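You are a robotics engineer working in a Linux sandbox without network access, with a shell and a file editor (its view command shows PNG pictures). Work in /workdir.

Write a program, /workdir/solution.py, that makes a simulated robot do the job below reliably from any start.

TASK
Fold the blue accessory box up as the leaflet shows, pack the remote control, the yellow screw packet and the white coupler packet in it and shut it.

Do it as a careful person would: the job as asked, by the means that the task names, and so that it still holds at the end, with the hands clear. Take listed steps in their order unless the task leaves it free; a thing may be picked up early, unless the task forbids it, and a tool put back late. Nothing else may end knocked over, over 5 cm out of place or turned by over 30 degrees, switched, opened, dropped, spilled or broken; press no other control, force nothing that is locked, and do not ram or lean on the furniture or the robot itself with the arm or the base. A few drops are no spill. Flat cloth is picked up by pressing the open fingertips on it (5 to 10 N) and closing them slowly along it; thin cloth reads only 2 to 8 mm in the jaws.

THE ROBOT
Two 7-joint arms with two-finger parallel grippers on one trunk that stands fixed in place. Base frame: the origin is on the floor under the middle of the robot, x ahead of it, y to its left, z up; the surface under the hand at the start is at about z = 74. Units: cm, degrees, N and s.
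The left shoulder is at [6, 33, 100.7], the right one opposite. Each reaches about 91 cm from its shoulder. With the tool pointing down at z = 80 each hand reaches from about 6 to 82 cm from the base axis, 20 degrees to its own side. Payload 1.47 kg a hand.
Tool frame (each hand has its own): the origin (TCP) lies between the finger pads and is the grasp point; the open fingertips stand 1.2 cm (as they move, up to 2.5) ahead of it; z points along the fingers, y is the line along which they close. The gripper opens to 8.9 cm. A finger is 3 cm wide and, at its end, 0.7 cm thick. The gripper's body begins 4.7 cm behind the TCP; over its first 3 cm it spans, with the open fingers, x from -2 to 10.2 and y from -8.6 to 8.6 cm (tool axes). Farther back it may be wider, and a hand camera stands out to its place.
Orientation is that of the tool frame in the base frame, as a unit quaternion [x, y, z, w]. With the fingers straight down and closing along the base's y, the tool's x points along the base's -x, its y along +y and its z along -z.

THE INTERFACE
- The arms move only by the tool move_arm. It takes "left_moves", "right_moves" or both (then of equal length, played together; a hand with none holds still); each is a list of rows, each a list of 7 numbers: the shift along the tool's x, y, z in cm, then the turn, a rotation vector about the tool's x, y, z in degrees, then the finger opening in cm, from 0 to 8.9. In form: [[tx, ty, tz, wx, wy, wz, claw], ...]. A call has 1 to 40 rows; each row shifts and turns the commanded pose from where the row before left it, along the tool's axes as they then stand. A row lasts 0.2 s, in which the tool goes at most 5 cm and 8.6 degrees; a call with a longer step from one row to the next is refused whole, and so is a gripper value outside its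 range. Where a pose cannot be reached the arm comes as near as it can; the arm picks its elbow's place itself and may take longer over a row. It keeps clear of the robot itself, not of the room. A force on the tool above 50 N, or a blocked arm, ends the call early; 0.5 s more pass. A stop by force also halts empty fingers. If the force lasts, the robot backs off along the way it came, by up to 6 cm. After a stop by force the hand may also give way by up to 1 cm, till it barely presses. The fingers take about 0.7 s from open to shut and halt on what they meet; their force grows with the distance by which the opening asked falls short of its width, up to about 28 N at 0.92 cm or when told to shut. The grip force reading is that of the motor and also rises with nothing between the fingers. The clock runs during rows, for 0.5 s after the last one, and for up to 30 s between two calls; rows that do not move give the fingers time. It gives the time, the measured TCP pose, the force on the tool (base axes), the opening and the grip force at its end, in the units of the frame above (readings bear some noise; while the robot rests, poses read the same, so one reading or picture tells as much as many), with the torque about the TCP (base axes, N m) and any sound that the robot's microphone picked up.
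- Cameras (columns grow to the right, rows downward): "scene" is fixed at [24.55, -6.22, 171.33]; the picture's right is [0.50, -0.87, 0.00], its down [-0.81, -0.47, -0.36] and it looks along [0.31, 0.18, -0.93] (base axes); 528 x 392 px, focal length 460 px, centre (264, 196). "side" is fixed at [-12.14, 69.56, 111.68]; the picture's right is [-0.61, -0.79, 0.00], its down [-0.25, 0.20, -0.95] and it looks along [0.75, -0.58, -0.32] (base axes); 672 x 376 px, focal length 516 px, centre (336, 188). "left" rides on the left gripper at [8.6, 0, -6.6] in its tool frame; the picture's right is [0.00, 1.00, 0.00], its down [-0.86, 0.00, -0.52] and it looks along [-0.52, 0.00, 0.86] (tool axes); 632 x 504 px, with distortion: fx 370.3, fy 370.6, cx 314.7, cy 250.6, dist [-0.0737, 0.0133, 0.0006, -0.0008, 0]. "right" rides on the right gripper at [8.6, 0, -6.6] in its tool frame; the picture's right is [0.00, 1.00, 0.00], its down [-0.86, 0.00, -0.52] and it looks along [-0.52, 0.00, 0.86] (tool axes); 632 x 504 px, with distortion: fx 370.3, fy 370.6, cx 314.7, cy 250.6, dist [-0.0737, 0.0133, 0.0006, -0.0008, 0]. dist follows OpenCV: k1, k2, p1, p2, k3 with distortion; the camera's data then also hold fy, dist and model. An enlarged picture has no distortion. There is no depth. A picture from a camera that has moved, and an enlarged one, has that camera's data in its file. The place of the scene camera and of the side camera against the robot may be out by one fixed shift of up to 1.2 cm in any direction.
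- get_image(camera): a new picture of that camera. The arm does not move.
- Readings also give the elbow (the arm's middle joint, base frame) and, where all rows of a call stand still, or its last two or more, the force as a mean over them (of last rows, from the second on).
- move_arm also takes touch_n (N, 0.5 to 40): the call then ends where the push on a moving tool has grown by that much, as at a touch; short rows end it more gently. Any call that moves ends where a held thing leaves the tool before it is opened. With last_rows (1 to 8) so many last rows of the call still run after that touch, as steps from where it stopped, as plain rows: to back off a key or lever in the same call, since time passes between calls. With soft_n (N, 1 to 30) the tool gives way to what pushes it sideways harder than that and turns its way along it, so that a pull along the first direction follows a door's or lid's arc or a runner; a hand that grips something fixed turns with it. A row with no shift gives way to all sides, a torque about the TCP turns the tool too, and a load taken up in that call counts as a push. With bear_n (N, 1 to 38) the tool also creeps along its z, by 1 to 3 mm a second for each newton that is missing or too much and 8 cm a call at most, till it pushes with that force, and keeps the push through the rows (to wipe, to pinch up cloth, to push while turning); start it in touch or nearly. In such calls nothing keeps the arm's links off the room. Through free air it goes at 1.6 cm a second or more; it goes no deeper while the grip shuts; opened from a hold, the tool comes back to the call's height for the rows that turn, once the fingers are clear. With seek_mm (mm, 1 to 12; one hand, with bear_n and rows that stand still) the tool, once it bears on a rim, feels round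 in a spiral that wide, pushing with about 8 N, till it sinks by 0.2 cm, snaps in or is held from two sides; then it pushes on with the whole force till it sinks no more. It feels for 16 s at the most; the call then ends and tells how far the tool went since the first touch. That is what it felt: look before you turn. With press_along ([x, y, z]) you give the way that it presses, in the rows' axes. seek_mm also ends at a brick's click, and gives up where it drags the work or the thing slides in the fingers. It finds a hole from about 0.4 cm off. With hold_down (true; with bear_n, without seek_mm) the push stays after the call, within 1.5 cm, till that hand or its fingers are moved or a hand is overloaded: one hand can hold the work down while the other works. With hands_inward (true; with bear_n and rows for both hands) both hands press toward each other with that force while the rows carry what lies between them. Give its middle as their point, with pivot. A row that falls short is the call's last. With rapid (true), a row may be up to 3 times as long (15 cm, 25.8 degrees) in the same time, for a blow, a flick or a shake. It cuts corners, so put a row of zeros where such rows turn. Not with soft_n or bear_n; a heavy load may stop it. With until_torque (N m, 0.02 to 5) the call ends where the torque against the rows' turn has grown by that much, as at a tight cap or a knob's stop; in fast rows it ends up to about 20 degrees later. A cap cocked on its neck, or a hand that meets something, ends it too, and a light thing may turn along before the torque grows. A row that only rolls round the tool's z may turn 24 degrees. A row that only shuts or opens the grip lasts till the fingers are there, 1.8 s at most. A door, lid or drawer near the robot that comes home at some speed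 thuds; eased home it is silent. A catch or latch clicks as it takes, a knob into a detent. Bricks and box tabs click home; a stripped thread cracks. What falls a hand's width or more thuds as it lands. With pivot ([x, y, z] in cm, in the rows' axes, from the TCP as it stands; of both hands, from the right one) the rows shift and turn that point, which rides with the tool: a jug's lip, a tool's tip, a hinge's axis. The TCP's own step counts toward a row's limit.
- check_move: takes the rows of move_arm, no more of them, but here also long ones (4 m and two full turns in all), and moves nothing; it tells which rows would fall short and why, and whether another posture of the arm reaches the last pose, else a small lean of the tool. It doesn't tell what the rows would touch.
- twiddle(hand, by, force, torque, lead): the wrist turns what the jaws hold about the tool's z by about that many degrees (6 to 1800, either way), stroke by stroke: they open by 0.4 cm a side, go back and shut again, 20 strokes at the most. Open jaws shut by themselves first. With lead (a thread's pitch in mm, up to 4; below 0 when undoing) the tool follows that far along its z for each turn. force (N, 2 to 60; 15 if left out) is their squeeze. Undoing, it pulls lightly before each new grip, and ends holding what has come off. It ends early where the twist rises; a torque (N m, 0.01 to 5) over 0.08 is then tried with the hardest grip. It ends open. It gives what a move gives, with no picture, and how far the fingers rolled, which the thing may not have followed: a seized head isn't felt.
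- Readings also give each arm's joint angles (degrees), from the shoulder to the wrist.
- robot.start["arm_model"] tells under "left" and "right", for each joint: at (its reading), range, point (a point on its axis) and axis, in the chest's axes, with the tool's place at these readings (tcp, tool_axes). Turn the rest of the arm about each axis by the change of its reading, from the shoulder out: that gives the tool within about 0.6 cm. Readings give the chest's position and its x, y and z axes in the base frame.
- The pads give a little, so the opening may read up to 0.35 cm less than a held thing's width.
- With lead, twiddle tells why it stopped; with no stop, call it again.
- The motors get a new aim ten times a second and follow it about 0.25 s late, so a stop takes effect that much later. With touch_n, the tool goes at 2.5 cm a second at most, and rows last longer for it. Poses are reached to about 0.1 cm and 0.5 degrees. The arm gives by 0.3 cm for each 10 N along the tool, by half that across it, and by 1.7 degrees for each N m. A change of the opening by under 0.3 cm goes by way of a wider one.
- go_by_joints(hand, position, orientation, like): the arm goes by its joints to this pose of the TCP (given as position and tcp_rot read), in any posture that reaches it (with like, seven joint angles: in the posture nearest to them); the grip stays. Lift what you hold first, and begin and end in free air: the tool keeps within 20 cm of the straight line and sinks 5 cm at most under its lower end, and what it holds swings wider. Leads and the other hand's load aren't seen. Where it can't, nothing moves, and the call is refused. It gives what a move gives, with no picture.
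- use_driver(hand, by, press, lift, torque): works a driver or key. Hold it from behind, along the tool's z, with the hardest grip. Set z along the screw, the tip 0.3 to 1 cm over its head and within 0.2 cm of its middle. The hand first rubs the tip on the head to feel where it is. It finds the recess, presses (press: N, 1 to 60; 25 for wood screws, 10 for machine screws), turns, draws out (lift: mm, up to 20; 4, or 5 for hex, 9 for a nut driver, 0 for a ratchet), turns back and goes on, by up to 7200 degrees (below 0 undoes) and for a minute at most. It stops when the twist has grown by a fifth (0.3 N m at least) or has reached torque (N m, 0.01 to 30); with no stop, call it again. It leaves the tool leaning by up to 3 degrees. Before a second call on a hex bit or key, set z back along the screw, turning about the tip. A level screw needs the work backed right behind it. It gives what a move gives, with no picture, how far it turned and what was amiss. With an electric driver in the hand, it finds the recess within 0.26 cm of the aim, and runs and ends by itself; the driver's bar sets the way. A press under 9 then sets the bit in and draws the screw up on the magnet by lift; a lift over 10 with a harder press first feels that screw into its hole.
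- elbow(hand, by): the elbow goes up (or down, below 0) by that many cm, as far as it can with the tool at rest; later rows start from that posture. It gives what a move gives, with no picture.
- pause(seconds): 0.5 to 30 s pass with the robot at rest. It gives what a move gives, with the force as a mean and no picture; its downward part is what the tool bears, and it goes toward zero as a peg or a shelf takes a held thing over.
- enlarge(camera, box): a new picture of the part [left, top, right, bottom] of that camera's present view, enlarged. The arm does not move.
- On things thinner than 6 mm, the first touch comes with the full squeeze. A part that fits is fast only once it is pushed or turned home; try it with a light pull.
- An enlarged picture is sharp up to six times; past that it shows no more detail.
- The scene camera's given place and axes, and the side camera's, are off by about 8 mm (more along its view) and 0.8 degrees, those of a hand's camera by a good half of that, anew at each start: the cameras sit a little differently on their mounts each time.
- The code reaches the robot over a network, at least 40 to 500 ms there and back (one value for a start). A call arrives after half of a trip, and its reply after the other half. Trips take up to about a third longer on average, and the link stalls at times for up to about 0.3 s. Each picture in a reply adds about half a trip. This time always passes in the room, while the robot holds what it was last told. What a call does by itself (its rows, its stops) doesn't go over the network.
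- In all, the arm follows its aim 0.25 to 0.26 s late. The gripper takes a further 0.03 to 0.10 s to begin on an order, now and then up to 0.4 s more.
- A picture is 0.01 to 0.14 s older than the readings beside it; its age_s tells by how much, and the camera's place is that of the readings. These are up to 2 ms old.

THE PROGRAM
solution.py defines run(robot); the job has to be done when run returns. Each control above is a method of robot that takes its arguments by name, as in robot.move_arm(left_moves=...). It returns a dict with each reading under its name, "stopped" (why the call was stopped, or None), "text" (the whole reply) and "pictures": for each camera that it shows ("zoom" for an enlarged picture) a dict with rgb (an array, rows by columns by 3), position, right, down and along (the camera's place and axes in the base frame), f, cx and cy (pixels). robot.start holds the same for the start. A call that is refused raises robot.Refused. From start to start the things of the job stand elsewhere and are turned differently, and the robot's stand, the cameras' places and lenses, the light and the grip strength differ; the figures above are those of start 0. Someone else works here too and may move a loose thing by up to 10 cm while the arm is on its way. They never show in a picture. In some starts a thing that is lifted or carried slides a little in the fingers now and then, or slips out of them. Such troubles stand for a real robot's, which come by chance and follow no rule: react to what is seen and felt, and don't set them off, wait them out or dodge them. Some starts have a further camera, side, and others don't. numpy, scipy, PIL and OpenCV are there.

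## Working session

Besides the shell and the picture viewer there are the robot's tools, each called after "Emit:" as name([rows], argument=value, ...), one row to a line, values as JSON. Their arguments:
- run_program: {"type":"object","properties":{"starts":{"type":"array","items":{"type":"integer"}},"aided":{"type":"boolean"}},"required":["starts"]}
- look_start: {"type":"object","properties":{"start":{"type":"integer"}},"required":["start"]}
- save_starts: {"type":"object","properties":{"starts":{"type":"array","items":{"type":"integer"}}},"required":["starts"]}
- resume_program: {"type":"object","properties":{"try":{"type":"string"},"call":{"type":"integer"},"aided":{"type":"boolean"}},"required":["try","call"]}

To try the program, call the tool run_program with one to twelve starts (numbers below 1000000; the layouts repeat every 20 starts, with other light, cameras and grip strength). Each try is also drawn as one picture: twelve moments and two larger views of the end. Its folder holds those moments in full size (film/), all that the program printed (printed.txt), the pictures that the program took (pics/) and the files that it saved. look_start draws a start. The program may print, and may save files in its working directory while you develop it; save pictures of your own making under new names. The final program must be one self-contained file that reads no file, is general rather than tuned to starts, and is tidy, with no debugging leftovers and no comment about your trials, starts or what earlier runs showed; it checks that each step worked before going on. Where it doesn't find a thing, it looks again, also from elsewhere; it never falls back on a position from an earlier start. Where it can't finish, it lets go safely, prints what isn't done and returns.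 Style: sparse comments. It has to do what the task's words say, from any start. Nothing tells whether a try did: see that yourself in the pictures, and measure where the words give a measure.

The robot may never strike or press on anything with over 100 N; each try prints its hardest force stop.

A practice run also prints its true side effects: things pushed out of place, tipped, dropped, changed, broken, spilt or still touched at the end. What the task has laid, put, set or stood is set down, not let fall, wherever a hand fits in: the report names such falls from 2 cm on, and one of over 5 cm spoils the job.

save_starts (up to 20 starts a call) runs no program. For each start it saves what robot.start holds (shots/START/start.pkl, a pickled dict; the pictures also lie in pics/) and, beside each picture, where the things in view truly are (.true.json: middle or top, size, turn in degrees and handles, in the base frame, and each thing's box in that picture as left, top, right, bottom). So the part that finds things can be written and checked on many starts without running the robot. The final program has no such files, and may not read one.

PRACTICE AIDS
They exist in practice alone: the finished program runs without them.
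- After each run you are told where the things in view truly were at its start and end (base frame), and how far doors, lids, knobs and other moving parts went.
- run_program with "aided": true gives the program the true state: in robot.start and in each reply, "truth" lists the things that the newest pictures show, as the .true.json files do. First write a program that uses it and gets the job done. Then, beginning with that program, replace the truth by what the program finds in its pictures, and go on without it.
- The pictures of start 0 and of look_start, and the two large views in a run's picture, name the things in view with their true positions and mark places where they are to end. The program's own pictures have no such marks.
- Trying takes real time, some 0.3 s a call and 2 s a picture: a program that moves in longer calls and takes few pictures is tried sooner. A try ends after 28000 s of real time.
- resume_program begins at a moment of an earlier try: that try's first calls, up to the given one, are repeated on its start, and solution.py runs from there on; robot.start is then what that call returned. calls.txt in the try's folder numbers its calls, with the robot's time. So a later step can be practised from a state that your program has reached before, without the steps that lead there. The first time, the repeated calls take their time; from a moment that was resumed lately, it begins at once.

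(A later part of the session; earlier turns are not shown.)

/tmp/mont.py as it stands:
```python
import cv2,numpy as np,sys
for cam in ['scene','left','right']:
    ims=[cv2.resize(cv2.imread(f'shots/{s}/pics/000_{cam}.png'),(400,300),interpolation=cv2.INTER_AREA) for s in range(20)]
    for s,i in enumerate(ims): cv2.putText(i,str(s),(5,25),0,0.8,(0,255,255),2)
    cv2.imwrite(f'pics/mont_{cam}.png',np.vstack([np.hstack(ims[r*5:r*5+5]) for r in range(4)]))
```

```bash
cd /workdir && ls && cat -n main.py
```

```text
__pycache__
dev.py
lib.py
main.py
pics
runs
shots
solution.py
start0
tools
     1	import numpy as np
     2	from scipy.spatial.transform import Rotation as Rot
     3	
     4	X, Y, Z = np.eye(3)
     5	HAND = {1: 'left', -1: 'right'}
     6	
     7	
     8	def sin(a): return np.sin(np.radians(a))
     9	def cos(a): return np.cos(np.radians(a))
    10	def unit(a): return np.asarray(a, float) / np.linalg.norm(a)
    11	def rot(axis, deg): return Rot.from_rotvec(unit(axis) * deg, degrees=True).as_matrix()
    12	
    13	
    14	def tip_reach(gap):
    15	    a = np.linspace(0, 0.85, 50)
    16	    gaps = 2 * (0.8997 + 3.5465 * np.cos(a) - 4.2039 * np.sin(a))
    17	    return float(np.interp(-gap, -gaps, 1.2 + 3.5465 * np.sin(a) + 4.2039 * (np.cos(a) - 1)))
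    18	
    19	
    20	def tool_axes(az, lean):
    21	    down = np.array([[cos(az), sin(az), 0], [sin(az), -cos(az), 0], [0, 0, -1]])
    22	    return Rot.from_rotvec([-lean[1], lean[0], 0], degrees=True).as_matrix() @ down
    23	
    24	
    25	def tool_angles(R, mid):
    26	    up = -R[:, 2]
    27	    lean = up[:2] / max(np.hypot(*up[:2]), 1e-9) * np.degrees(np.arctan2(np.hypot(*up[:2]), up[2]))
    28	    x = Rot.from_rotvec([lean[1], -lean[0], 0], degrees=True).apply(R[:, 0])
    29	    return (np.degrees(np.arctan2(x[1], x[0])) - mid + 180) % 360 + mid - 180, lean
    30	
    31	
    32	def pose(point, az, lean=(0, 0), gap=0.0, toward=None, by=0.0):
    33	    """Fingertip centre, azimuth of the camera, lean and opening. With toward, the place of the
    34	    fingertips that lies by that much along the closing line goes to the point."""
    35	    p = np.array(point, float)
    36	    if toward is not None:
    37	        y = tool_axes(az, lean)[:, 1]
    38	        p -= y * by * np.sign(y @ toward)
    39	    return np.array([*p, az, *lean, gap], float)
    40	
    41	
    42	def moved(q, du=0.0, dv=0.0, dz=0.0, z=None, gap=None):
    43	    q = q + [du, dv, dz, 0, 0, 0, 0]
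    44	    q[2] = q[2] if z is None else z
    45	    q[6] = q[6] if gap is None else gap
    46	    return q
    47	
    48	
    49	def drawn_back(q, by, gap=None):
    50	    return moved(q, *(-by * tool_axes(q[3], q[4:6])[:, 2]), gap=gap)
    51	
    52	
    53	def turned(q, point, axis, deg):
    54	    R = rot(axis, deg)
    55	    az, lean = tool_angles(R @ tool_axes(q[3], q[4:6]), q[3])
    56	    return pose(point + R @ (q[:3] - point), az, lean, q[6])
    57	
    58	
    59	def mirror(az, side):
    60	    return az if side > 0 else 360 - az
    61	
    62	
    63	class Arms:
    64	    def __init__(self, robot):
    65	        self.robot, self.last = robot, robot.start
    66	        self.origin, self.axes = np.array([0, 0, 74.0]), np.eye(3)
    67	        self.p, self.R, self.gap, self.adrift = {}, {}, {}, {}
    68	        for s in HAND:
    69	            self.sync(s)
    70	            gap = self.opening(s)
    71	            self.gap[s] = min(gap, 8.9) if gap > 0.1 else 0.0
    72	
    73	    def sync(self, s):
    74	        self.p[s] = np.array(self.last[HAND[s] + '_position'], float)
    75	        self.R[s] = Rot.from_quat(self.last[HAND[s] + '_tcp_rot']).as_matrix()
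    76	        self.adrift[s] = False
    77	
    78	    def opening(self, s):
    79	        return self.last[HAND[s] + '_finger_gap']
    80	
    81	    def force(self, s):
    82	        return self.axes.T @ self.last.get(HAND[s] + '_mean force', self.last[HAND[s] + '_ft_force'])
    83	
    84	    def at(self, s, measured=False):
    85	        p, R, gap = self.p[s], self.R[s], self.gap[s]
    86	        if measured:
    87	            p, gap = self.last[HAND[s] + '_position'], self.opening(s)
    88	            R = Rot.from_quat(self.last[HAND[s] + '_tcp_rot']).as_matrix()
    89	        az, lean = tool_angles(self.axes.T @ R, 180 + 140 * s)
    90	        return pose(self.axes.T @ (p + R[:, 2] * tip_reach(gap) - self.origin), az, lean, gap)
    91	
    92	    def tcp(self, q):
    93	        R = self.axes @ tool_axes(q[3], q[4:6])
    94	        return self.origin + self.axes @ q[:3] - R[:, 2] * tip_reach(q[6]), R
    95	
    96	    def go(self, paths, step=3.5, turn=8.0, rest=0, **options):
    97	        paths = {s: np.vstack([self.at(s), *np.atleast_2d(path)]) for s, path in paths.items()}
    98	        track = {s: [] for s in paths}
    99	        for i in range(1, max(map(len, paths.values()))):
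   100	            legs = {s: (path[min(i - 1, len(path) - 1)], path[min(i, len(path) - 1)]) for s, path in paths.items()}
   101	            n = 1
   102	            for a, b in legs.values():
   103	                n = max(n, np.linalg.norm((b - a)[:3]) / step, (abs(b[3] - a[3]) + np.linalg.norm((b - a)[4:6])) / turn)
   104	            n = int(np.ceil(n - 1e-6))
   105	            for s, (a, b) in legs.items():
   106	                for k in range(1, n + 1):
   107	                    q = a + (b - a) * k / n
   108	                    if abs(b[6] - a[6]) < 0.31 * n:
   109	                        q[6] = a[6] + np.clip(b[6] - a[6], -0.31 * k, 0.31 * k)
   110	                    track[s].append(q)
   111	        for s in track:
   112	            track[s] += track[s][-1:] * rest
   113	        for first in range(0, len(next(iter(track.values()))), 40):
   114	            moves = {HAND[s] + '_moves': [self.row(s, q) for q in t[first:first + 40]] for s, t in track.items()}
   115	            self.last = self.robot.move_arm(**moves, **options)
   116	            failed = self.last['stopped'] or 'out of reach' in self.last['text']
   117	            if failed or 'bear_n' in options:
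   118	                for s in track:
   119	                    self.sync(s)
   120	                    self.adrift[s] = True
   121	            if failed:
   122	                return False
   123	        return True
   124	
   125	    def row(self, s, q):
   126	        p, R = self.tcp(q)
   127	        row = [*(self.R[s].T @ (p - self.p[s])), *Rot.from_matrix(self.R[s].T @ R).as_rotvec(degrees=True), q[6]]
   128	        self.p[s], self.R[s], self.gap[s] = p, R, q[6]
   129	        return [round(float(x), 5) for x in row]
   130	
   131	    def free(self, paths, **options):
   132	        """A move that ends in free air, where the commanded pose can be read off again."""
   133	        done = self.go(paths, rest=1, **options)
   134	        for s in paths:
   135	            if self.adrift[s]:
   136	                self.sync(s)
   137	        return done
   138	
   139	    def home(self, s):
   140	        az = 180 + 180 * s
   141	        self.last = self.robot.go_by_joints(
   142	            hand=HAND[s], position=[40, 4 + 34 * s, 103], like=[0, -27, 0, 132, 0, 75, 0],
   143	            orientation=[float(x) for x in Rot.from_matrix(tool_axes(az, (0, 0))).as_quat()])
   144	        self.sync(s)
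   145	
   146	    def bear(self, s, force, along, path=None, rows=6, **options):
   147	        along = self.R[s].T @ self.axes @ unit(along)
   148	        return self.go({s: self.at(s) if path is None else path}, rest=rows, bear_n=force,
   149	                       press_along=[float(x) for x in along], **options)
   150	
   151	
   152	CARD, FINGER, RIB, STIFF = 0.3, 0.7, 1.4, 16
   153	HALF_U, HALF_V = 6.15, 9.83
   154	FRONT_H, BACK_H, LID, FLAP, SIDE_H, RIM, INNER = 7.25, 7.3, 11.95, 6.6, 7.31, 0.66, 7.05
   155	
   156	
   157	PAR = {}
   158	
   159	
   160	class Job(Arms):
   161	    def note(self, *a): pass
   162	
   163	    def hold_down(self, s, u, v, az, gap, lean=(0, 0), force=26, brace=(0, 0)):
   164	        q = pose([u, v, 0.8 + 1.3 * sin(np.hypot(*lean))], az, lean, gap)
   165	        self.free({s: [moved(q, z=max(10, self.at(s)[2])), moved(q, z=3.5), q]})
   166	        self.bear(s, force, -Z, rows=7, hold_down=True)
   167	        slack = np.clip((self.force(s)[:2] + brace) / STIFF, -1.2, 1.2)
   168	        self.bear(s, force, -Z, moved(self.at(s), *slack), rows=2, step=0.25, hold_down=True)
   169	        self.note('held', s, False)
   170	
   171	    def lift_off(self, s, z=12):
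   172	        goal = moved(self.at(s), z=z)
   173	        self.free({s: goal}) or self.free({s: goal})
   174	
   175	    def pry(self, s, edge, inward, radius, az, lean, force, top):
   176	        """Bends a flat panel up by the friction of the shut fingers on its edge, and lets it spring back."""
   177	        def corner(a, deep, z=0.0):
   178	            p = np.array([*edge, z]) + radius * inward + (radius - deep) * (sin(a) * Z - cos(a) * inward)
   179	            return pose(p + 1.1 * sin(np.hypot(*lean)) * Z, az, lean, 0, inward, FINGER)
   180	
   181	        start = corner(0, -0.7, 0.45)
   182	        self.free({s: [moved(start, z=max(8, self.at(s)[2])), moved(start, z=3), start]})
   183	        self.bear(s, 4, -Z, rows=8)
   184	        z, deep = self.at(s)[2] + 0.03 - corner(0, 0)[2], 0.1
   185	        for _ in range(4):
   186	            deep += 0.3
   187	            self.go({s: corner(0, deep, z)}, step=0.3, rest=2)
   188	            push = -self.force(s) @ inward - 0.4 * self.force(s)[2]
   189	            self.note('edge', s, False)
   190	            if push > 2.5:
   191	                break
   192	        deep += (force - push) / STIFF
   193	        path, a = [corner(0, deep, z + 0.1)], 0
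   194	        while a < top:
   195	            a += np.degrees(np.interp(radius * sin(a), [0, 1, 2], [0.25, 0.4, 0.6]) / radius)
   196	            path.append(corner(a, deep, z + 0.1))
   197	        self.go({s: path})
   198	        self.note('pried', s)
   199	        self.free({s: [corner(0.8 * top, deep), corner(0.6 * top, -0.3), corner(0.4 * top, -1.5)]}, step=1)
   200	        self.note('sprung', s)
   201	
   202	    def front_wall(self):
   203	        v, side = -7, -15
   204	        self.free({-1: pose([-15, v, 12], 90, (0, side)), 1: pose([3.5, v + 4, 14], 360, gap=8)})
   205	        self.hold_down(1, 4.0, v + 4, 360, 8, brace=(-6, 0))
   206	        hinge = np.array([-HALF_U, v, 0.15])
   207	        self.pry(-1, (-HALF_U - FRONT_H, v), X, FRONT_H, 90, (0, side), 12, 50)
   208	
   209	        def under(a, out=0.0):
   210	            q = pose(hinge + rot(Y, a) @ [-FRONT_H - out, 0, -0.15], 90, (-10, side), 0, X, RIB)
   211	            return drawn_back(q, np.interp(a, [20, 60], [-1.5, -2]))
   212	
   213	        def push(a, r=5.5):
   214	            return pose(hinge + rot(Y, a) @ [-r, 0, -0.15], 90, (-12, side), 0, X, FINGER)
   215	        self.go({-1: [under(20, 1), under(20), under(33, -0.2), under(48, -0.3), under(62, -0.3)]}, step=0.7)
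   216	        self.note('front 60', -1)
   217	        self.go({-1: [push(a) for a in (80, 92, 105, 118)]}, step=1, rest=2)
   218	        self.note('front over', -1)
   219	        self.free({-1: [push(a) for a in (105, 90, 70, 55)] + [moved(push(55), du=-1, dv=-4, z=14)]})
   220	        self.lift_off(1)
   221	
   222	    def pinch_front(self, s, v, side=0):
   223	        q = pose([-HALF_U, v, 3.4], 180 + 90 * s, (0, side))
   224	        wide = moved(q, du=-1.8, gap=7.5)
   225	        self.free({s: [moved(wide, z=max(12, self.at(s)[2])), moved(wide, z=10), wide]})
   226	        self.go({s: [moved(q, du=-0.4, gap=2.5), q]}, step=0.5, rest=3)
   227	        return q
   228	
   229	    def let_go(self, s, gap=5, du=0.0, dv=0.0):
   230	        q = moved(self.at(s), du, dv, gap=gap)
   231	        self.free({s: [q, moved(q, z=10)]}, step=1.2)
   232	
   233	    def back_wall(self):
   234	        self.free({-1: [moved(self.at(-1), z=15), pose([0, -14, 15], 45, (0, -15))]})
   235	        grip = self.pinch_front(1, 3, 20)
   236	        self.note('pinched', 1)
   237	        front, back = np.array([-HALF_U, 0, 0.15]), np.array([HALF_U, 0, 0.15])
   238	
   239	        def swung(a):
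   240	            q = turned(grip, front, Y, np.interp(a, [70, 135], [0, 18]))
   241	            return moved(q, *(back + rot(Y, a) @ (front - back) - front))
   242	        self.hold_down(-1, 12, -5, 0, 0, (0, -15), 20)
   243	        self.go({1: [swung(a) for a in range(10, 51, 10)]}, step=1.2)
   244	        self.note('back 50')
   245	        self.go({1: [swung(a) for a in (60, 70, 80, 88)]}, step=1.2)
   246	        self.note('back 88')
   247	        self.bear(1, 9, -Z, rows=5)
   248	        self.note('pressed', 1, False)
   249	        sag = self.at(1) - swung(88)
   250	        self.free({-1: [moved(self.at(-1), z=4), moved(self.at(-1), du=3, dv=-10, z=15), pose([12, -32, 18], 0, (0, -15))]})
   251	        self.bear(1, 9, -Z, [swung(a) + sag for a in (96, 104, 112)], rows=0, step=0.8)
   252	        self.note('back 112', 1)
   253	        self.go({1: [swung(a) for a in (120, 128, 136)]}, step=0.8, rest=20)
   254	        self.note('back over', 1)
   255	        self.free({1: [swung(a) for a in range(120, -1, -10)]}, step=2)
   256	        self.note('back done', 1)
   257	        self.go({1: [turned(grip, front, Y, a) for a in (15, 30, 45)]}, turn=5, rest=15)
   258	        self.note('front over', 1)
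   259	        self.go({1: [turned(grip, front, Y, a) for a in (30, 15, 0)]})
   260	        self.note('front done', 1)
```

```bash
cd /workdir && cat dev.py solution.py tools/dry.sh
```

```text
import sys, cv2, pickle; sys.path.insert(0,'/workdir')
from main import *
import main
np.set_printoptions(precision=2, suppress=True, linewidth=200)
def project(c,P):
    d=np.asarray(P,float)-c['position']; z=d@c['along']; return np.array([c['cx']+c['f']*(d@c['right'])/z,c['cy']+c['f']*(d@c['down'])/z])
class Spy:
    def __init__(s,r): s.r=r; s.start=r.start; s.n=0; s.log=[('start',{},{a:b for a,b in r.start.items() if a not in('pictures','truth')})]; s.Refused=r.Refused
    def __getattr__(s,k):
        f=getattr(s.r,k)
        def g(**kw):
            s.n+=1; o=f(**kw)
            if k!='get_image' and k!='enlarge': s.log.append((k,kw,{a:b for a,b in o.items() if a not in('pictures','truth')})); pickle.dump(s.log,open('log.pkl','wb'))
            if k in('move_arm','go_by_joints','elbow'):
                e=[l for l in o['text'].split('\n') if not l.startswith(('stops so far','t:','left_','right_','chest','left joints','right joints'))]
                if e: print('   >>',s.n,' '.join(e).replace('out of reach, approached as far as the arm can','short').replace('; the commanded pose is now the measured one','').replace('the arm would','')[:170])
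            return o
        return g
def key(n): return ''.join(w[0] for w in n[19:].split())
class Dev(Job):
    cams={}; shots={}
    def __init__(s,robot,n0=0):
        r=Spy(robot); r.n=n0; super().__init__(r)
    def truth(s,cam='scene'):
        r=s.robot.get_image(camera=cam); s.cams[cam]=r['pictures'][cam]; s.tr={t['name']:t for t in r.get('truth') or []}; return s.tr
    def locate(s,*a,**k):
        b=s.truth().get('blue accessory box') or s.truth('side').get('blue accessory box')
        s.origin=np.array([*b['centre'][:2],74.0]); s.axes=rot(Z,b['yaw']+90)
    def ang(s,cam='scene'):
        T=s.truth(cam); o=' '.join(f"{key(n)}={t['now']:.0f}" for n,t in T.items() if 'now' in t and abs(t['now'])>1.5)
        b=T.get('blue accessory box')
        if b: o+=f" box{(s.axes.T@(b['centre']-s.origin)).round(1)} y{b['yaw']+90-np.degrees(np.arctan2(s.axes[1,0],s.axes[0,0])):.0f} t{b['tilt']}"
        return o
    def note(s,tag,h=None,look=True):
        o=f'[{s.robot.n}] {tag}:'
        for k in ([h] if h else HAND): o+=f' {HAND[k][0]}{s.at(k,True)[:3]} F{s.force(k).round(1)} g{s.opening(k):.1f}'
        print(o, s.ang() if look else '')
        if look and tag in s.shots:
            for cam,P,r in s.shots[tag]: s.zoom(f'z{s.robot.n:03d}_{cam}',cam,P,r)
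    def zoom(s,name,cam,P=(0,0,5),r=14):
        if cam not in s.cams: s.truth(cam)
        c=s.cams[cam]; P=s.origin+s.axes@np.array(P,float); q=project(c,P); k=c['f']*r/np.linalg.norm(P-c['position']); H,W=c['rgb'].shape[:2]
        z=s.robot.enlarge(camera=cam,box=[int(x) for x in(max(0,q[0]-k*W/H),max(0,q[1]-k),min(W,q[0]+k*W/H),min(H,q[1]+k))])
        cv2.imwrite(name+'.png',z['pictures']['zoom']['rgb'][...,::-1])
    def snap(s,name,cam):
        s.truth(cam); cv2.imwrite(name+'.png',s.cams[cam]['rgb'][...,::-1])
import sys,os; sys.path.insert(0,'/workdir')
from dev import *
def run(robot):
    j=Dev(robot,21); j.shots={t:[('side',(6,0,8),20)] for t in('back 88','back 112','back over','front over')}
    if os.environ.get('FAKE'): j.home(1); j.home(-1); j.locate(); j.front_wall()
    j.locate(); j.back_wall()
export OMP_NUM_THREADS=1 OPENBLAS_NUM_THREADS=1; J6=${J6:--99} python3 /workdir/tools/fake.py "$@" 2>&1 | grep -v '^[1-9][0-9]* t[0-9]* $' | cut -c1-${W:-220}
```

View /workdir/start0/pics/000_scene.png

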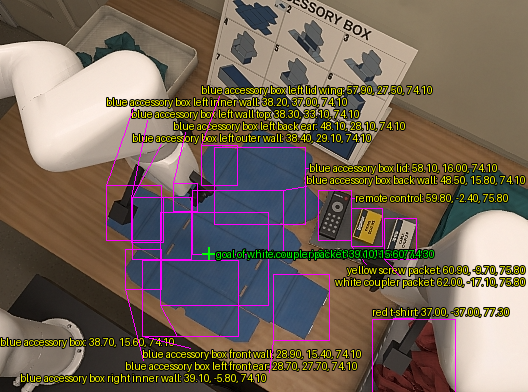

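```bash
cd /workdir && cat tools/fake.py && cat tools/arm.py && cat tools/log.py tools/mont.py lib.py && cat shots/0/pics/000_scene.true.json | head -c 5000
```

```text
# dry run of solution.py on a kinematic robot: crashes, long rows, reach and arm-arm clearance.  usage: fake.py [layouts|all] 
import sys,pickle,runpy,json,os,io,contextlib,numpy as np
sys.path.insert(0,'/workdir/tools')
from arm import *
class Refused(Exception): pass
class Fake:
    Refused=Refused
    def __init__(s,n):
        s.start=pickle.load(open(f'/workdir/shots/{n}/start.pkl','rb')); s.s=dict(s.start); s.s['text']=''; s.s['stopped']=None
        t=json.load(open(f'/workdir/shots/{n}/pics/000_scene.true.json')); s.s['truth']=t if isinstance(t,list) else t['things']; s.t=0
        s.q={h:np.radians(s.s[h+'_joint angles']) for h in M}; s.off=np.array(s.s['chest position'])-CH; s.bad={}; s.n=0
        s.sp={h:spheres(h,s.q[h],8) for h in M}
    def where(s):
        f=sys._getframe(); o=''
        while f:
            if f.f_code.co_filename.endswith(('main.py','solution.py')) and f.f_code.co_name not in('go','free','bear','run','hold_down','lift_off','fly'): o=o or f'{f.f_code.co_name}:{f.f_lineno}'
            f=f.f_back
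        return o
    def flag(s,kind,val,txt):
        k=(s.where(),kind)
        if k not in s.bad or val<s.bad[k][0]: s.bad[k]=(val,txt)
    def move_arm(s,left_moves=None,right_moves=None,**k):
        s.s=dict(s.s); s.n+=1; R={h:r for h,r in(('left',left_moves),('right',right_moves)) if r}; n=len(left_moves or right_moves); assert n<=40
        for i in range(n):
            for h,rows in R.items():
                r=rows[i]; p=np.array(s.s[h+'_position'],float); Q=Rot.from_quat(s.s[h+'_tcp_rot'])
                assert np.linalg.norm(r[:3])<=5 and np.linalg.norm(r[3:6])<=8.6 and 0<=r[6]<=8.9,(h,r)
                p=p+Q.apply(r[:3]); Q=Q*Rot.from_rotvec(r[3:6],degrees=True)
                s.s[h+'_position']=p; s.s[h+'_tcp_rot']=Q.as_quat(); s.s[h+'_finger_gap']=r[6]
                if np.abs(r[:6]).max()<1e-3: continue
                qo=s.q[h]; s.q[h]=q=ik(h,s.q[h],p-s.off,Q.as_matrix(),2); s.sp[h]=sp=spheres(h,q,r[6]); s.s[h+'_joint angles']=np.degrees(q)
                m=np.degrees(np.minimum(q-M[h]['rng'][:,0],M[h]['rng'][:,1]-q)); m[3]=min(np.degrees(q[3])-25,m[3])
                if m.min()<4: s.flag('J'+h[0],m.min(),f'{h[0]}J{m.argmin()+1}={np.degrees(q[m.argmin()]):.0f}')
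                if np.degrees(q[5])<int(os.environ.get('J6',12)): s.flag('J6'+h[0],q[5],f'{h[0]}J6={np.degrees(q[5]):.0f}')
                if i and np.degrees(abs(q-qo).max())>25: s.flag('jump'+h[0],-abs(q-qo).max(),f'{h[0]}jump{np.degrees(abs(q-qo).max()):.0f}')
                if abs(swivel(h,q))>70: s.flag('sw'+h[0],-abs(swivel(h,q)),f'{h[0]}sw{swivel(h,q):.0f}')
                z=[(c[2]-r_-74,nm) for c,r_,nm in zip(*sp) if nm not in('base','finger')]
                if min(z)[0]<0.8: s.flag('z'+h[0],min(z)[0],f'{h[0]}{min(z)[1]} low {min(z)[0]:.1f}')
                own=[j for j,nm in enumerate(sp[2]) if nm in('base',)],[j for j,nm in enumerate(sp[2]) if nm in('wrist','body','cam','knuckle','finger')]
                c=clear(*[(sp[0][j],sp[1][j],[sp[2][x] for x in j]) for j in own])
                if c[0]<2: s.flag('self'+h[0],c[0],f'{h[0]}self {c[0]:.1f}')
            c=clear(s.sp['left'],s.sp['right'])
            if c[0]<float(os.environ.get('C',1.2)): s.flag('c',c[0],'%.1f %s/%s'%c)
        s.t+=0.5+0.2*n
        return s.s
    def go_by_joints(s,hand,position,orientation,like=None):
        s.s=dict(s.s); q=np.radians(like) if like is not None else s.q[hand]
        s.q[hand]=q=ik(hand,q,np.array(position)-s.off,Rot.from_quat(orientation).as_matrix(),30); s.sp[hand]=spheres(hand,q,8)
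        s.s[hand+'_position']=np.array(position,float); s.s[hand+'_tcp_rot']=orientation; s.s[hand+'_joint angles']=np.degrees(q); s.t+=4
        return s.s
    def get_image(s,camera): return s.s
    def pause(s,seconds): return s.s
    def enlarge(s,camera,box): return dict(pictures=dict(zoom=dict(rgb=np.zeros((4,4,3),np.uint8))))
def one(n):
    f=Fake(n)
    with contextlib.redirect_stdout(io.StringIO()): runpy.run_path('/workdir/solution.py')['run'](f)
    return f'{n} t{f.t:.0f} '+'; '.join(f'{k[0]} {v[1]}' for k,v in f.bad.items())
if __name__=='__main__':
    os.chdir('/tmp'); os.environ['FAKE']='1'; a=sys.argv[1:] or ['0']
    import multiprocessing as mp
    for o in mp.Pool(2).imap(one,range(20) if a==['all'] else map(int,a)): print(o)
import sys,pickle,numpy as np
from scipy.spatial.transform import Rotation as Rot
AM=pickle.load(open('/workdir/shots/0/start.pkl','rb'))['arm_model']
CH=np.array([0,0,100.7])
def rodr(a,t):
    K=np.array([[0,-a[2],a[1]],[a[2],0,-a[0]],[-a[1],a[0],0]]); return np.eye(3)+np.sin(t)*K+(1-np.cos(t))*K@K
M={h:dict(at=np.radians(m['at']),P=np.array(m['point']),A=np.array(m['axis'])/np.linalg.norm(m['axis'],axis=1)[:,None],tcp=np.array(m['tcp']),R=np.array(m['tool_axes']).T,rng=np.radians(m['range'])) for h,m in AM.items()}
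def fk(h,q):
    m=M[h]; R=np.eye(3); t=np.zeros(3); P=[];A=[]
    for i in range(7):
        p=R@m['P'][i]+t; a=R@m['A'][i]; P.append(p+CH); A.append(a)
        D=rodr(a,q[i]-m['at'][i]); R=D@R; t=D@(t-p)+p
    return R@m['tcp']+t+CH,R@m['R'],np.array(P),np.array(A)
def jac(p,P,A): return np.vstack([np.cross(A,p-P).T,30*A.T])
def swivel(h,q):
    p,R,P,A=fk(h,q); S,E,W=P[0],P[3],P[5]; n=(W-S)/np.linalg.norm(W-S); e=E-S-n*(n@(E-S)); up=np.array([0,0,1.])-n*n[2]
    return np.degrees(np.arctan2(np.cross(up,e)@n,up@e))

def ik(h,q,p,R,n=3):
    for _ in range(n):
        p0,R0,P,A=fk(h,q); e=np.r_[p-p0,30*Rot.from_matrix(R@R0.T).as_rotvec()]
        J=jac(p0,P,A); Ji=J.T@np.linalg.inv(J@J.T+0.5*np.eye(6)); q=q+Ji@e+(np.eye(7)-Ji@J)@(M[h]['at']-q)*0.003
        q=np.clip(q,M[h]['rng'][:,0],M[h]['rng'][:,1])
    return q
def seg(a,b,r,n,name): return [(a+(b-a)*t,r,name) for t in np.linspace(0,1,n)]
def spheres(h,q,gap):
    p,R,P,A=fk(h,q); S,E,W=P[0],P[3],P[5]; foot=W+A[4]*((E-W)@A[4]); top=p+R[:,2]*((W-p)@R[:,2]); T=lambda x,y,z:p+R@[x,y,z]
    o=seg(S-[0,0,27],S,6.3,5,'base')+seg(S,P[2],5.2,8,'upper')+seg(E-A[3]*3,E+A[3]*3,5.2,2,'elbow')+seg(E,foot,4.6,2,'elbow')+seg(foot,W,4.4,10,'fore')
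    o+=seg(W-A[5]*2,W+A[5]*2,4.6,2,'wrist')+seg(top-R[:,2]*1.5,T(0,0,-15),4.2,4,'wrist')+[(T(8.6,0,-7.8),2.5,'cam'),(T(5,0,-10),2,'cam')]
    t=2.44-1.24*(gap/8.9)**2
    for s in(1,-1):
        o+=[(T(0,s*1.4,-8.6),3.9,'body'),(T(0,s*1.4,-12),3.9,'body'),(T(0,s*(gap/2+.2),t-1.3),1.4,'finger'),(T(0,s*(gap/2+1.4),t-5.5),1.9,'finger'),(T(0,s*(gap*.38+3.3),-7),2,'knuckle')]
    return np.array([x[0] for x in o]),np.array([x[1] for x in o]),[x[2] for x in o]
def clear(a,b):
    D=np.linalg.norm(a[0][:,None]-b[0][None],axis=2)-a[1][:,None]-b[1][None]; i,j=np.unravel_index(D.argmin(),D.shape); return D[i,j],a[2][i],b[2][j]
if __name__=='__main__':
    L=pickle.load(open(sys.argv[1] if sys.argv[1:] else '/workdir/runs/023_start0/log.pkl','rb'))
    for i,(k,kw,o) in enumerate(L):
        c=clear(*[spheres(h,np.radians(o[h+'_joint angles']),o[h+'_finger_gap']) for h in('left','right')])
        if c[0]<5: print(i,'%.1f L %s R %s'%c,'meet' if 'other arm' in o['text'] else '',np.round(o['left_ft_force']),np.round(o['right_ft_force']))
import pickle,sys,numpy as np
np.set_printoptions(precision=1,suppress=True,linewidth=200)
L=pickle.load(open(f'/workdir/runs/{sys.argv[1]}/log.pkl','rb'))
for i in range(int(sys.argv[2]),min(len(L),int(sys.argv[3]))):
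    k,kw,o=L[i]; print(i,'t%.0f'%o['t'],''.join(h[0] for h in('left','right') if h+'_moves' in kw),*[f"{np.array(o[h+'_position'])} F{np.array(o[h+'_ft_force'])} M{np.array(o[h+'_moment'])*100}" for h in('left','right')])
import cv2,numpy as np,sys
# usage: mont.py out cols width files...
out,cols,w=sys.argv[1],int(sys.argv[2]),int(sys.argv[3])
import os
if os.path.exists(out): os.remove(out)
ims=[]
for f in sys.argv[4:]:
    i=cv2.imread(f); h=int(i.shape[0]*w/i.shape[1]); i=cv2.resize(i,(w,h),interpolation=cv2.INTER_AREA if w<i.shape[1] else cv2.INTER_CUBIC)
    cv2.putText(i,f.split('/')[-1][:-4],(3,14),0,0.5,(0,255,255),1); ims.append(i)
H=max(i.shape[0] for i in ims)
ims=[np.pad(i,((0,H-i.shape[0]),(0,0),(0,0))) for i in ims]
while len(ims)%cols: ims.append(np.zeros_like(ims[0]))
cv2.imwrite(out,np.vstack([np.hstack(ims[r:r+cols]) for r in range(0,len(ims),cols)]))
import numpy as np, cv2, pickle
from scipy.spatial.transform import Rotation as Rot
np.set_printoptions(precision=2, suppress=True, linewidth=200)
def rot(axis, deg):
    a=np.asarray(axis,float); return Rot.from_rotvec(a/np.linalg.norm(a)*np.radians(deg)).as_matrix()
X,Y,Z=np.eye(3)
DOWN=np.diag([-1.,1,-1])
class Bot:
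    def __init__(s,robot):
        s.r=robot; s.last=robot.start; s.p={}; s.R={}; s.g={}
        for h in('left','right'):
            s.sync(h); s.g[h]=float(np.clip(s.last[h+'_finger_gap'],0,8.9))
            if s.g[h]<0.1: s.g[h]=0
        s.o=np.zeros(3); s.B=np.eye(3); s.n=0; s.cams=dict(robot.start.get('pictures',{}))
    def sync(s,h):
        s.p[h]=np.array(s.last[h+'_position'],float); s.R[h]=Rot.from_quat(s.last[h+'_tcp_rot']).as_matrix()
    def frame(s,o,yaw): s.o=np.array(o,float); s.B=rot(Z,yaw)
    def pose(s,h): return s.B.T@(s.p[h]-s.o), s.B.T@s.R[h]
    def meas(s,h): return s.B.T@(np.array(s.last[h+'_position'])-s.o), s.B.T@Rot.from_quat(s.last[h+'_tcp_rot']).as_matrix()
    def force(s,h): return s.B.T@np.array(s.last.get(h+'_mean force',s.last[h+'_ft_force']))
    def go(s,left=None,right=None,v=3.0,w=8.0,hold=0,**kw):
        W={h:(x if isinstance(x,list) else [x]) for h,x in(('left',left),('right',right)) if x is not None}
        n=max(len(x) for x in W.values()); rows={h:[] for h in W}
        for i in range(n):
            T={}; k=1
            for h,x in W.items():
                t=x[min(i,len(x)-1)]
                p=s.p[h] if t[0] is None else s.o+s.B@np.array(t[0],float)
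                R=s.R[h] if len(t)<2 or t[1] is None else s.B@t[1]
                g=s.g[h] if len(t)<3 or t[2] is None else t[2]
                rv=Rot.from_matrix(s.R[h].T@R).as_rotvec(degrees=True)
                T[h]=(p,rv,g); k=max(k,int(np.ceil(np.linalg.norm(p-s.p[h])/v-1e-6)),int(np.ceil(np.linalg.norm(rv)/w-1e-6)))
            for h,(p,rv,g) in T.items():
                d=(p-s.p[h])/k; g0=s.g[h]
                for j in range(k):
                    rows[h].append([*map(float,s.R[h].T@d),*map(float,rv/k),float(g0+(g-g0)*(j+1)/k)])
                    s.R[h]=s.R[h]@Rot.from_rotvec(rv/k,degrees=True).as_matrix()
                s.p[h]=p; s.g[h]=g
        for h in W: rows[h]+=[[0,0,0,0,0,0,float(s.g[h])]]*hold
        N=len(next(iter(rows.values())))
        for a in range(0,N,40):
            s.last=s.r.move_arm(**{h+'_moves':r[a:a+40] for h,r in rows.items()},**kw); s.n+=1
            extra=[l for l in s.last['text'].split('\n') if not l.startswith(('stops so far','t:','left_','right_','chest','left joints','right joints'))]
            if extra: print('   >>',s.n,' '.join(extra).replace('the force on the tool changed by as much as was asked; the commanded pose now lies on the row\'s line, as far along as the tool got','touch'))
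            if s.last['stopped']:
                for h in W: s.sync(h)
                break
        return s.last
    def show(s,tag='',hs='lr'):
        o=f'{tag} n={s.n}'
        for h in[x for x in('left','right') if x[0] in hs]:
            p,R=s.meas(h); pc,Rc=s.pose(h)
            o+=f' | {h[0]} p{p} e{p-pc} a{np.degrees(Rot.from_matrix(Rc.T@R).magnitude()):.1f} F{s.force(h).round(1)} g{s.last[h+"_finger_gap"]}'
        print(o)
    def ang(s,keys=None,tag='',cam='scene'):
        s.pic(cam); a=angles(s.tr)
        if keys: a=' '.join(x for x in a.replace(', ',',').split() if x.split('=')[0] in keys.split() or (x[:3]=='box' and 'box' in keys))
        print('   ',tag,a)
    def snap(s,name,cam,box=None):
        c=s.pic(cam,box); cv2.imwrite(name+'.png',c['rgb'][...,::-1]); return c
    def zoom(s,name,cam,P,r):
        c=s.cams.get(cam) or s.pic(cam); s.cams[cam]=c; q=project(c,s.o+s.B@np.array(P,float)); k=c['f']*r/np.linalg.norm(s.o+s.B@np.array(P,float)-c['position']); H,W=c['rgb'].shape[:2]
        return s.snap(name,cam,[max(0,q[0]-k*W/H),max(0,q[1]-k),min(W,q[0]+k*W/H),min(H,q[1]+k)])
    def pic(s,cam,box=None):
        s.n+=1
        r=s.r.get_image(camera=cam) if box is None else s.r.enlarge(camera=cam,box=[int(x) for x in box])
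        s.tr=r.get('truth'); return r['pictures'][cam if box is None else 'zoom']
def boxframe(tr):
    T={t['name']:t for t in tr}; b=T['blue accessory box']; return [*b['centre'][:2],74.0], b['yaw']+90
def angles(tr):
    if not tr: return None
    o=[]
    for t in tr:
        if 'now' in t: o.append(''.join(w[0] for w in t['name'][19:].split())+'=%.0f'%t['now'])
        elif t['name']=='blue accessory box': o.append(f"box{t['centre']} {t['yaw']} tilt{t['tilt']}")
    return ' '.join(o)
def project(c,P):
    d=np.asarray(P,float)-c['position']; z=d@c['along']; x=d@c['right']/z; y=d@c['down']/z
    if 'dist' in c:
        k1,k2,p1,p2,k3=c['dist']; r=x*x+y*y; q=1+r*(k1+r*(k2+r*k3))
        x,y=x*q+2*p1*x*y+p2*(r+2*x*x),y*q+p1*(r+2*y*y)+2*p2*x*y
    return np.stack([c['cx']+c['f']*x,c['cy']+c.get('fy',c['f'])*y],-1)
def ori(z,x):
    z=np.array(z,float); z/=np.linalg.norm(z); x=np.array(x,float); x=x-z*(x@z); x/=np.linalg.norm(x); return np.column_stack([x,np.cross(z,x),z])
def tipz(g):
    th=np.linspace(0,0.85,50); gap=2*(3.5+3.5465*np.cos(th)-4.2039*np.sin(th)-2.6003)
    return float(np.interp(-g,-gap,1.2+3.5465*np.sin(th)+4.2039*(np.cos(th)-1)))
def sd(a): return np.sin(np.radians(a))
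def cd(a): return np.cos(np.radians(a))
def at(P,R,g=0,x=0,y=0,z=0):
    "tool pose that puts the fingertip point (x,y,tip+z) at P"
    return (np.array(P,float)-R@np.array([x,y,tipz(g)+z]),R,g)
def tip(b,h,x=0,y=0,meas=False):
    p,R=b.meas(h) if meas else b.pose(h); return p+R@[x,y,tipz(b.g[h])]
def hold(b,h,P,R,g,f=25,lift=0.3):
    b.go(**{h:at([P[0],P[1],0.3+lift+0.3],R,g)},hold=1)
    b.go(**{h:(None,)},hold=8,bear_n=f,hold_down=True,press_along=[float(x) for x in R.T@-Z])
def reframe(b,cam='scene'):
    b.pic(cam); b.frame(*boxframe(b.tr))
def A(b,key,cam='scene'):
    b.pic(cam)
    for t in b.tr:
        if 'now' in t and ''.join(w[0] for w in t['name'][19:].split())==key: return t['now']
def fl(v): return [float(x) for x in v]
{"time_s": 0.0, "things": [{"name": "blue accessory box", "centre": [38.7, 15.6, 74.1], "size": [19.6, 12.3, 0.3], "yaw": -89.0, "tilt": 0, "foot_top_z": [74.0, 74.3], "box": [160, 212, 268, 305]}, {"name": "remote control", "centre": [59.8, -2.4, 75.8], "size": [4.0, 11.0, 1.6], "yaw": -82.0, "tilt": 0, "foot_top_z": [75.0, 76.6], "box": [318, 190, 351, 240]}, {"name": "blue accessory box inside", "top": [39.1, 15.6, 74.3], "size": [15.2, 9.6], "yaw": -89.0}, {"name": "yellow screw packet", "centre": [60.9, -9.7, 75.8], "size": [4.6, 7.0, 1.6], "yaw": -82.0, "tilt": 0, "foot_top_z": [75.0, 76.6], "box": [351, 208, 382, 246]}, {"name": "white coupler packet", "centre": [62.0, -17.1, 75.8], "size": [4.2, 8.4, 1.7], "yaw": -82.0, "tilt": 0, "foot_top_z": [75.0, 76.7], "box": [384, 218, 416, 259]}, {"name": "blue accessory box left outer wall", "centre": [38.4, 29.1, 74.1], "moves": "turns", "axis": [1.0, 0.02, 0.0], "pivot": [38.5, 25.5, 74.1], "now": 0.0, "shut_open": [90.0, 0.0], "box": [132, 197, 191, 259]}, {"name": "blue accessory box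 back wall", "centre": [48.5, 15.8, 74.1], "moves": "turns", "axis": [0.02, -1.0, 0.0], "pivot": [44.8, 15.7, 74.1], "now": -0.0, "shut_open": [90.0, 0.0], "box": [192, 190, 283, 254]}, {"name": "blue accessory box left back ear", "centre": [48.1, 28.1, 74.1], "handles": [[47.6, 30.3, 74.1]], "moves": "turns", "axis": [1.0, 0.02, 0.0], "pivot": [48.3, 25.3, 74.1], "now": 0.0, "shut_open": [90.0, 0.0], "box": [173, 183, 197, 211]}, {"name": "blue accessory box left wall top", "centre": [38.3, 33.1, 74.1], "moves": "turns", "axis": [1.0, 0.02, 0.0], "pivot": [38.3, 32.7, 74.1], "now": 0.0, "shut_open": [90.0, 0.0], "box": [131, 197, 163, 242]}, {"name": "blue accessory box front wall", "centre": [28.9, 15.4, 74.1], "moves": "turns", "axis": [-0.02, 1.0, 0.0], "pivot": [32.5, 15.5, 74.1], "now": 0.0, "shut_open": [90.0, 0.0], "box": [142, 260, 238, 336]}, {"name": "blue accessory box left front ear", "centre": [28.7, 27.7, 74.1], "handles": [[29.1, 29.9, 74.1]], "moves": "turns", "axis": [1.0, 0.02, 0.0], "pivot": [28.6, 24.9, 74.1], "now": -0.0, "shut_open": [90.0, 0.0], "box": [125, 249, 161, 289]}, {"name": "blue accessory box left inner wall", "centre": [38.2, 37.0, 74.1], "handles": [[38.2, 39.9, 74.1]], "moves": "turns", "axis": [1.0, 0.02, 0.0], "pivot": [38.3, 33.4, 74.1], "now": 0.0, "shut_open": [90.0, 0.0], "box": [106, 185, 161, 240]}, {"name": "blue accessory box lid", "centre": [58.1, 16.0, 74.1], "moves": "turns", "axis": [0.02, -1.0, 0.0], "pivot": [52.1, 15.9, 74.1], "now": -0.0, "shut_open": [90.0, 0.0], "box": [214, 147, 305, 224]}, {"name": "blue accessory box right inner wall", "centre": [39.1, -5.8, 74.1], "handles": [[39.2, -8.6, 74.1]], "moves": "turns", "axis": [-1.0, -0.02, 0.0], "pivot": [39.0, -2.2, 74.1], "now": 0.0, "shut_open": [90.0, 0.0], "box":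 [273, 274, 329, 340]}, {"name": "blue accessory box left lid wing", "centre": [57.9, 27.5, 74.1], "handles": [[59.0, 30.3, 74.1]], "moves": "turns", "axis": [1.0, 0.02, 0.0], "pivot": [57.8, 24.7, 74.1], "now": 0.0, "shut_open": [90.0, 0.0], "box": [201, 145, 237, 185]}, {"name": "red t-shirt", "centre": [37.0, -37.0, 77.3], "corners": [[29.9, -45.4, 76.9], [47.4, -45.8, 77.0], [50.9, -29.6, 75.3], [26.6, -26.0, 76.0]], "top_z": 83.3, "box": [372, 319, 455, 392]}]}
```

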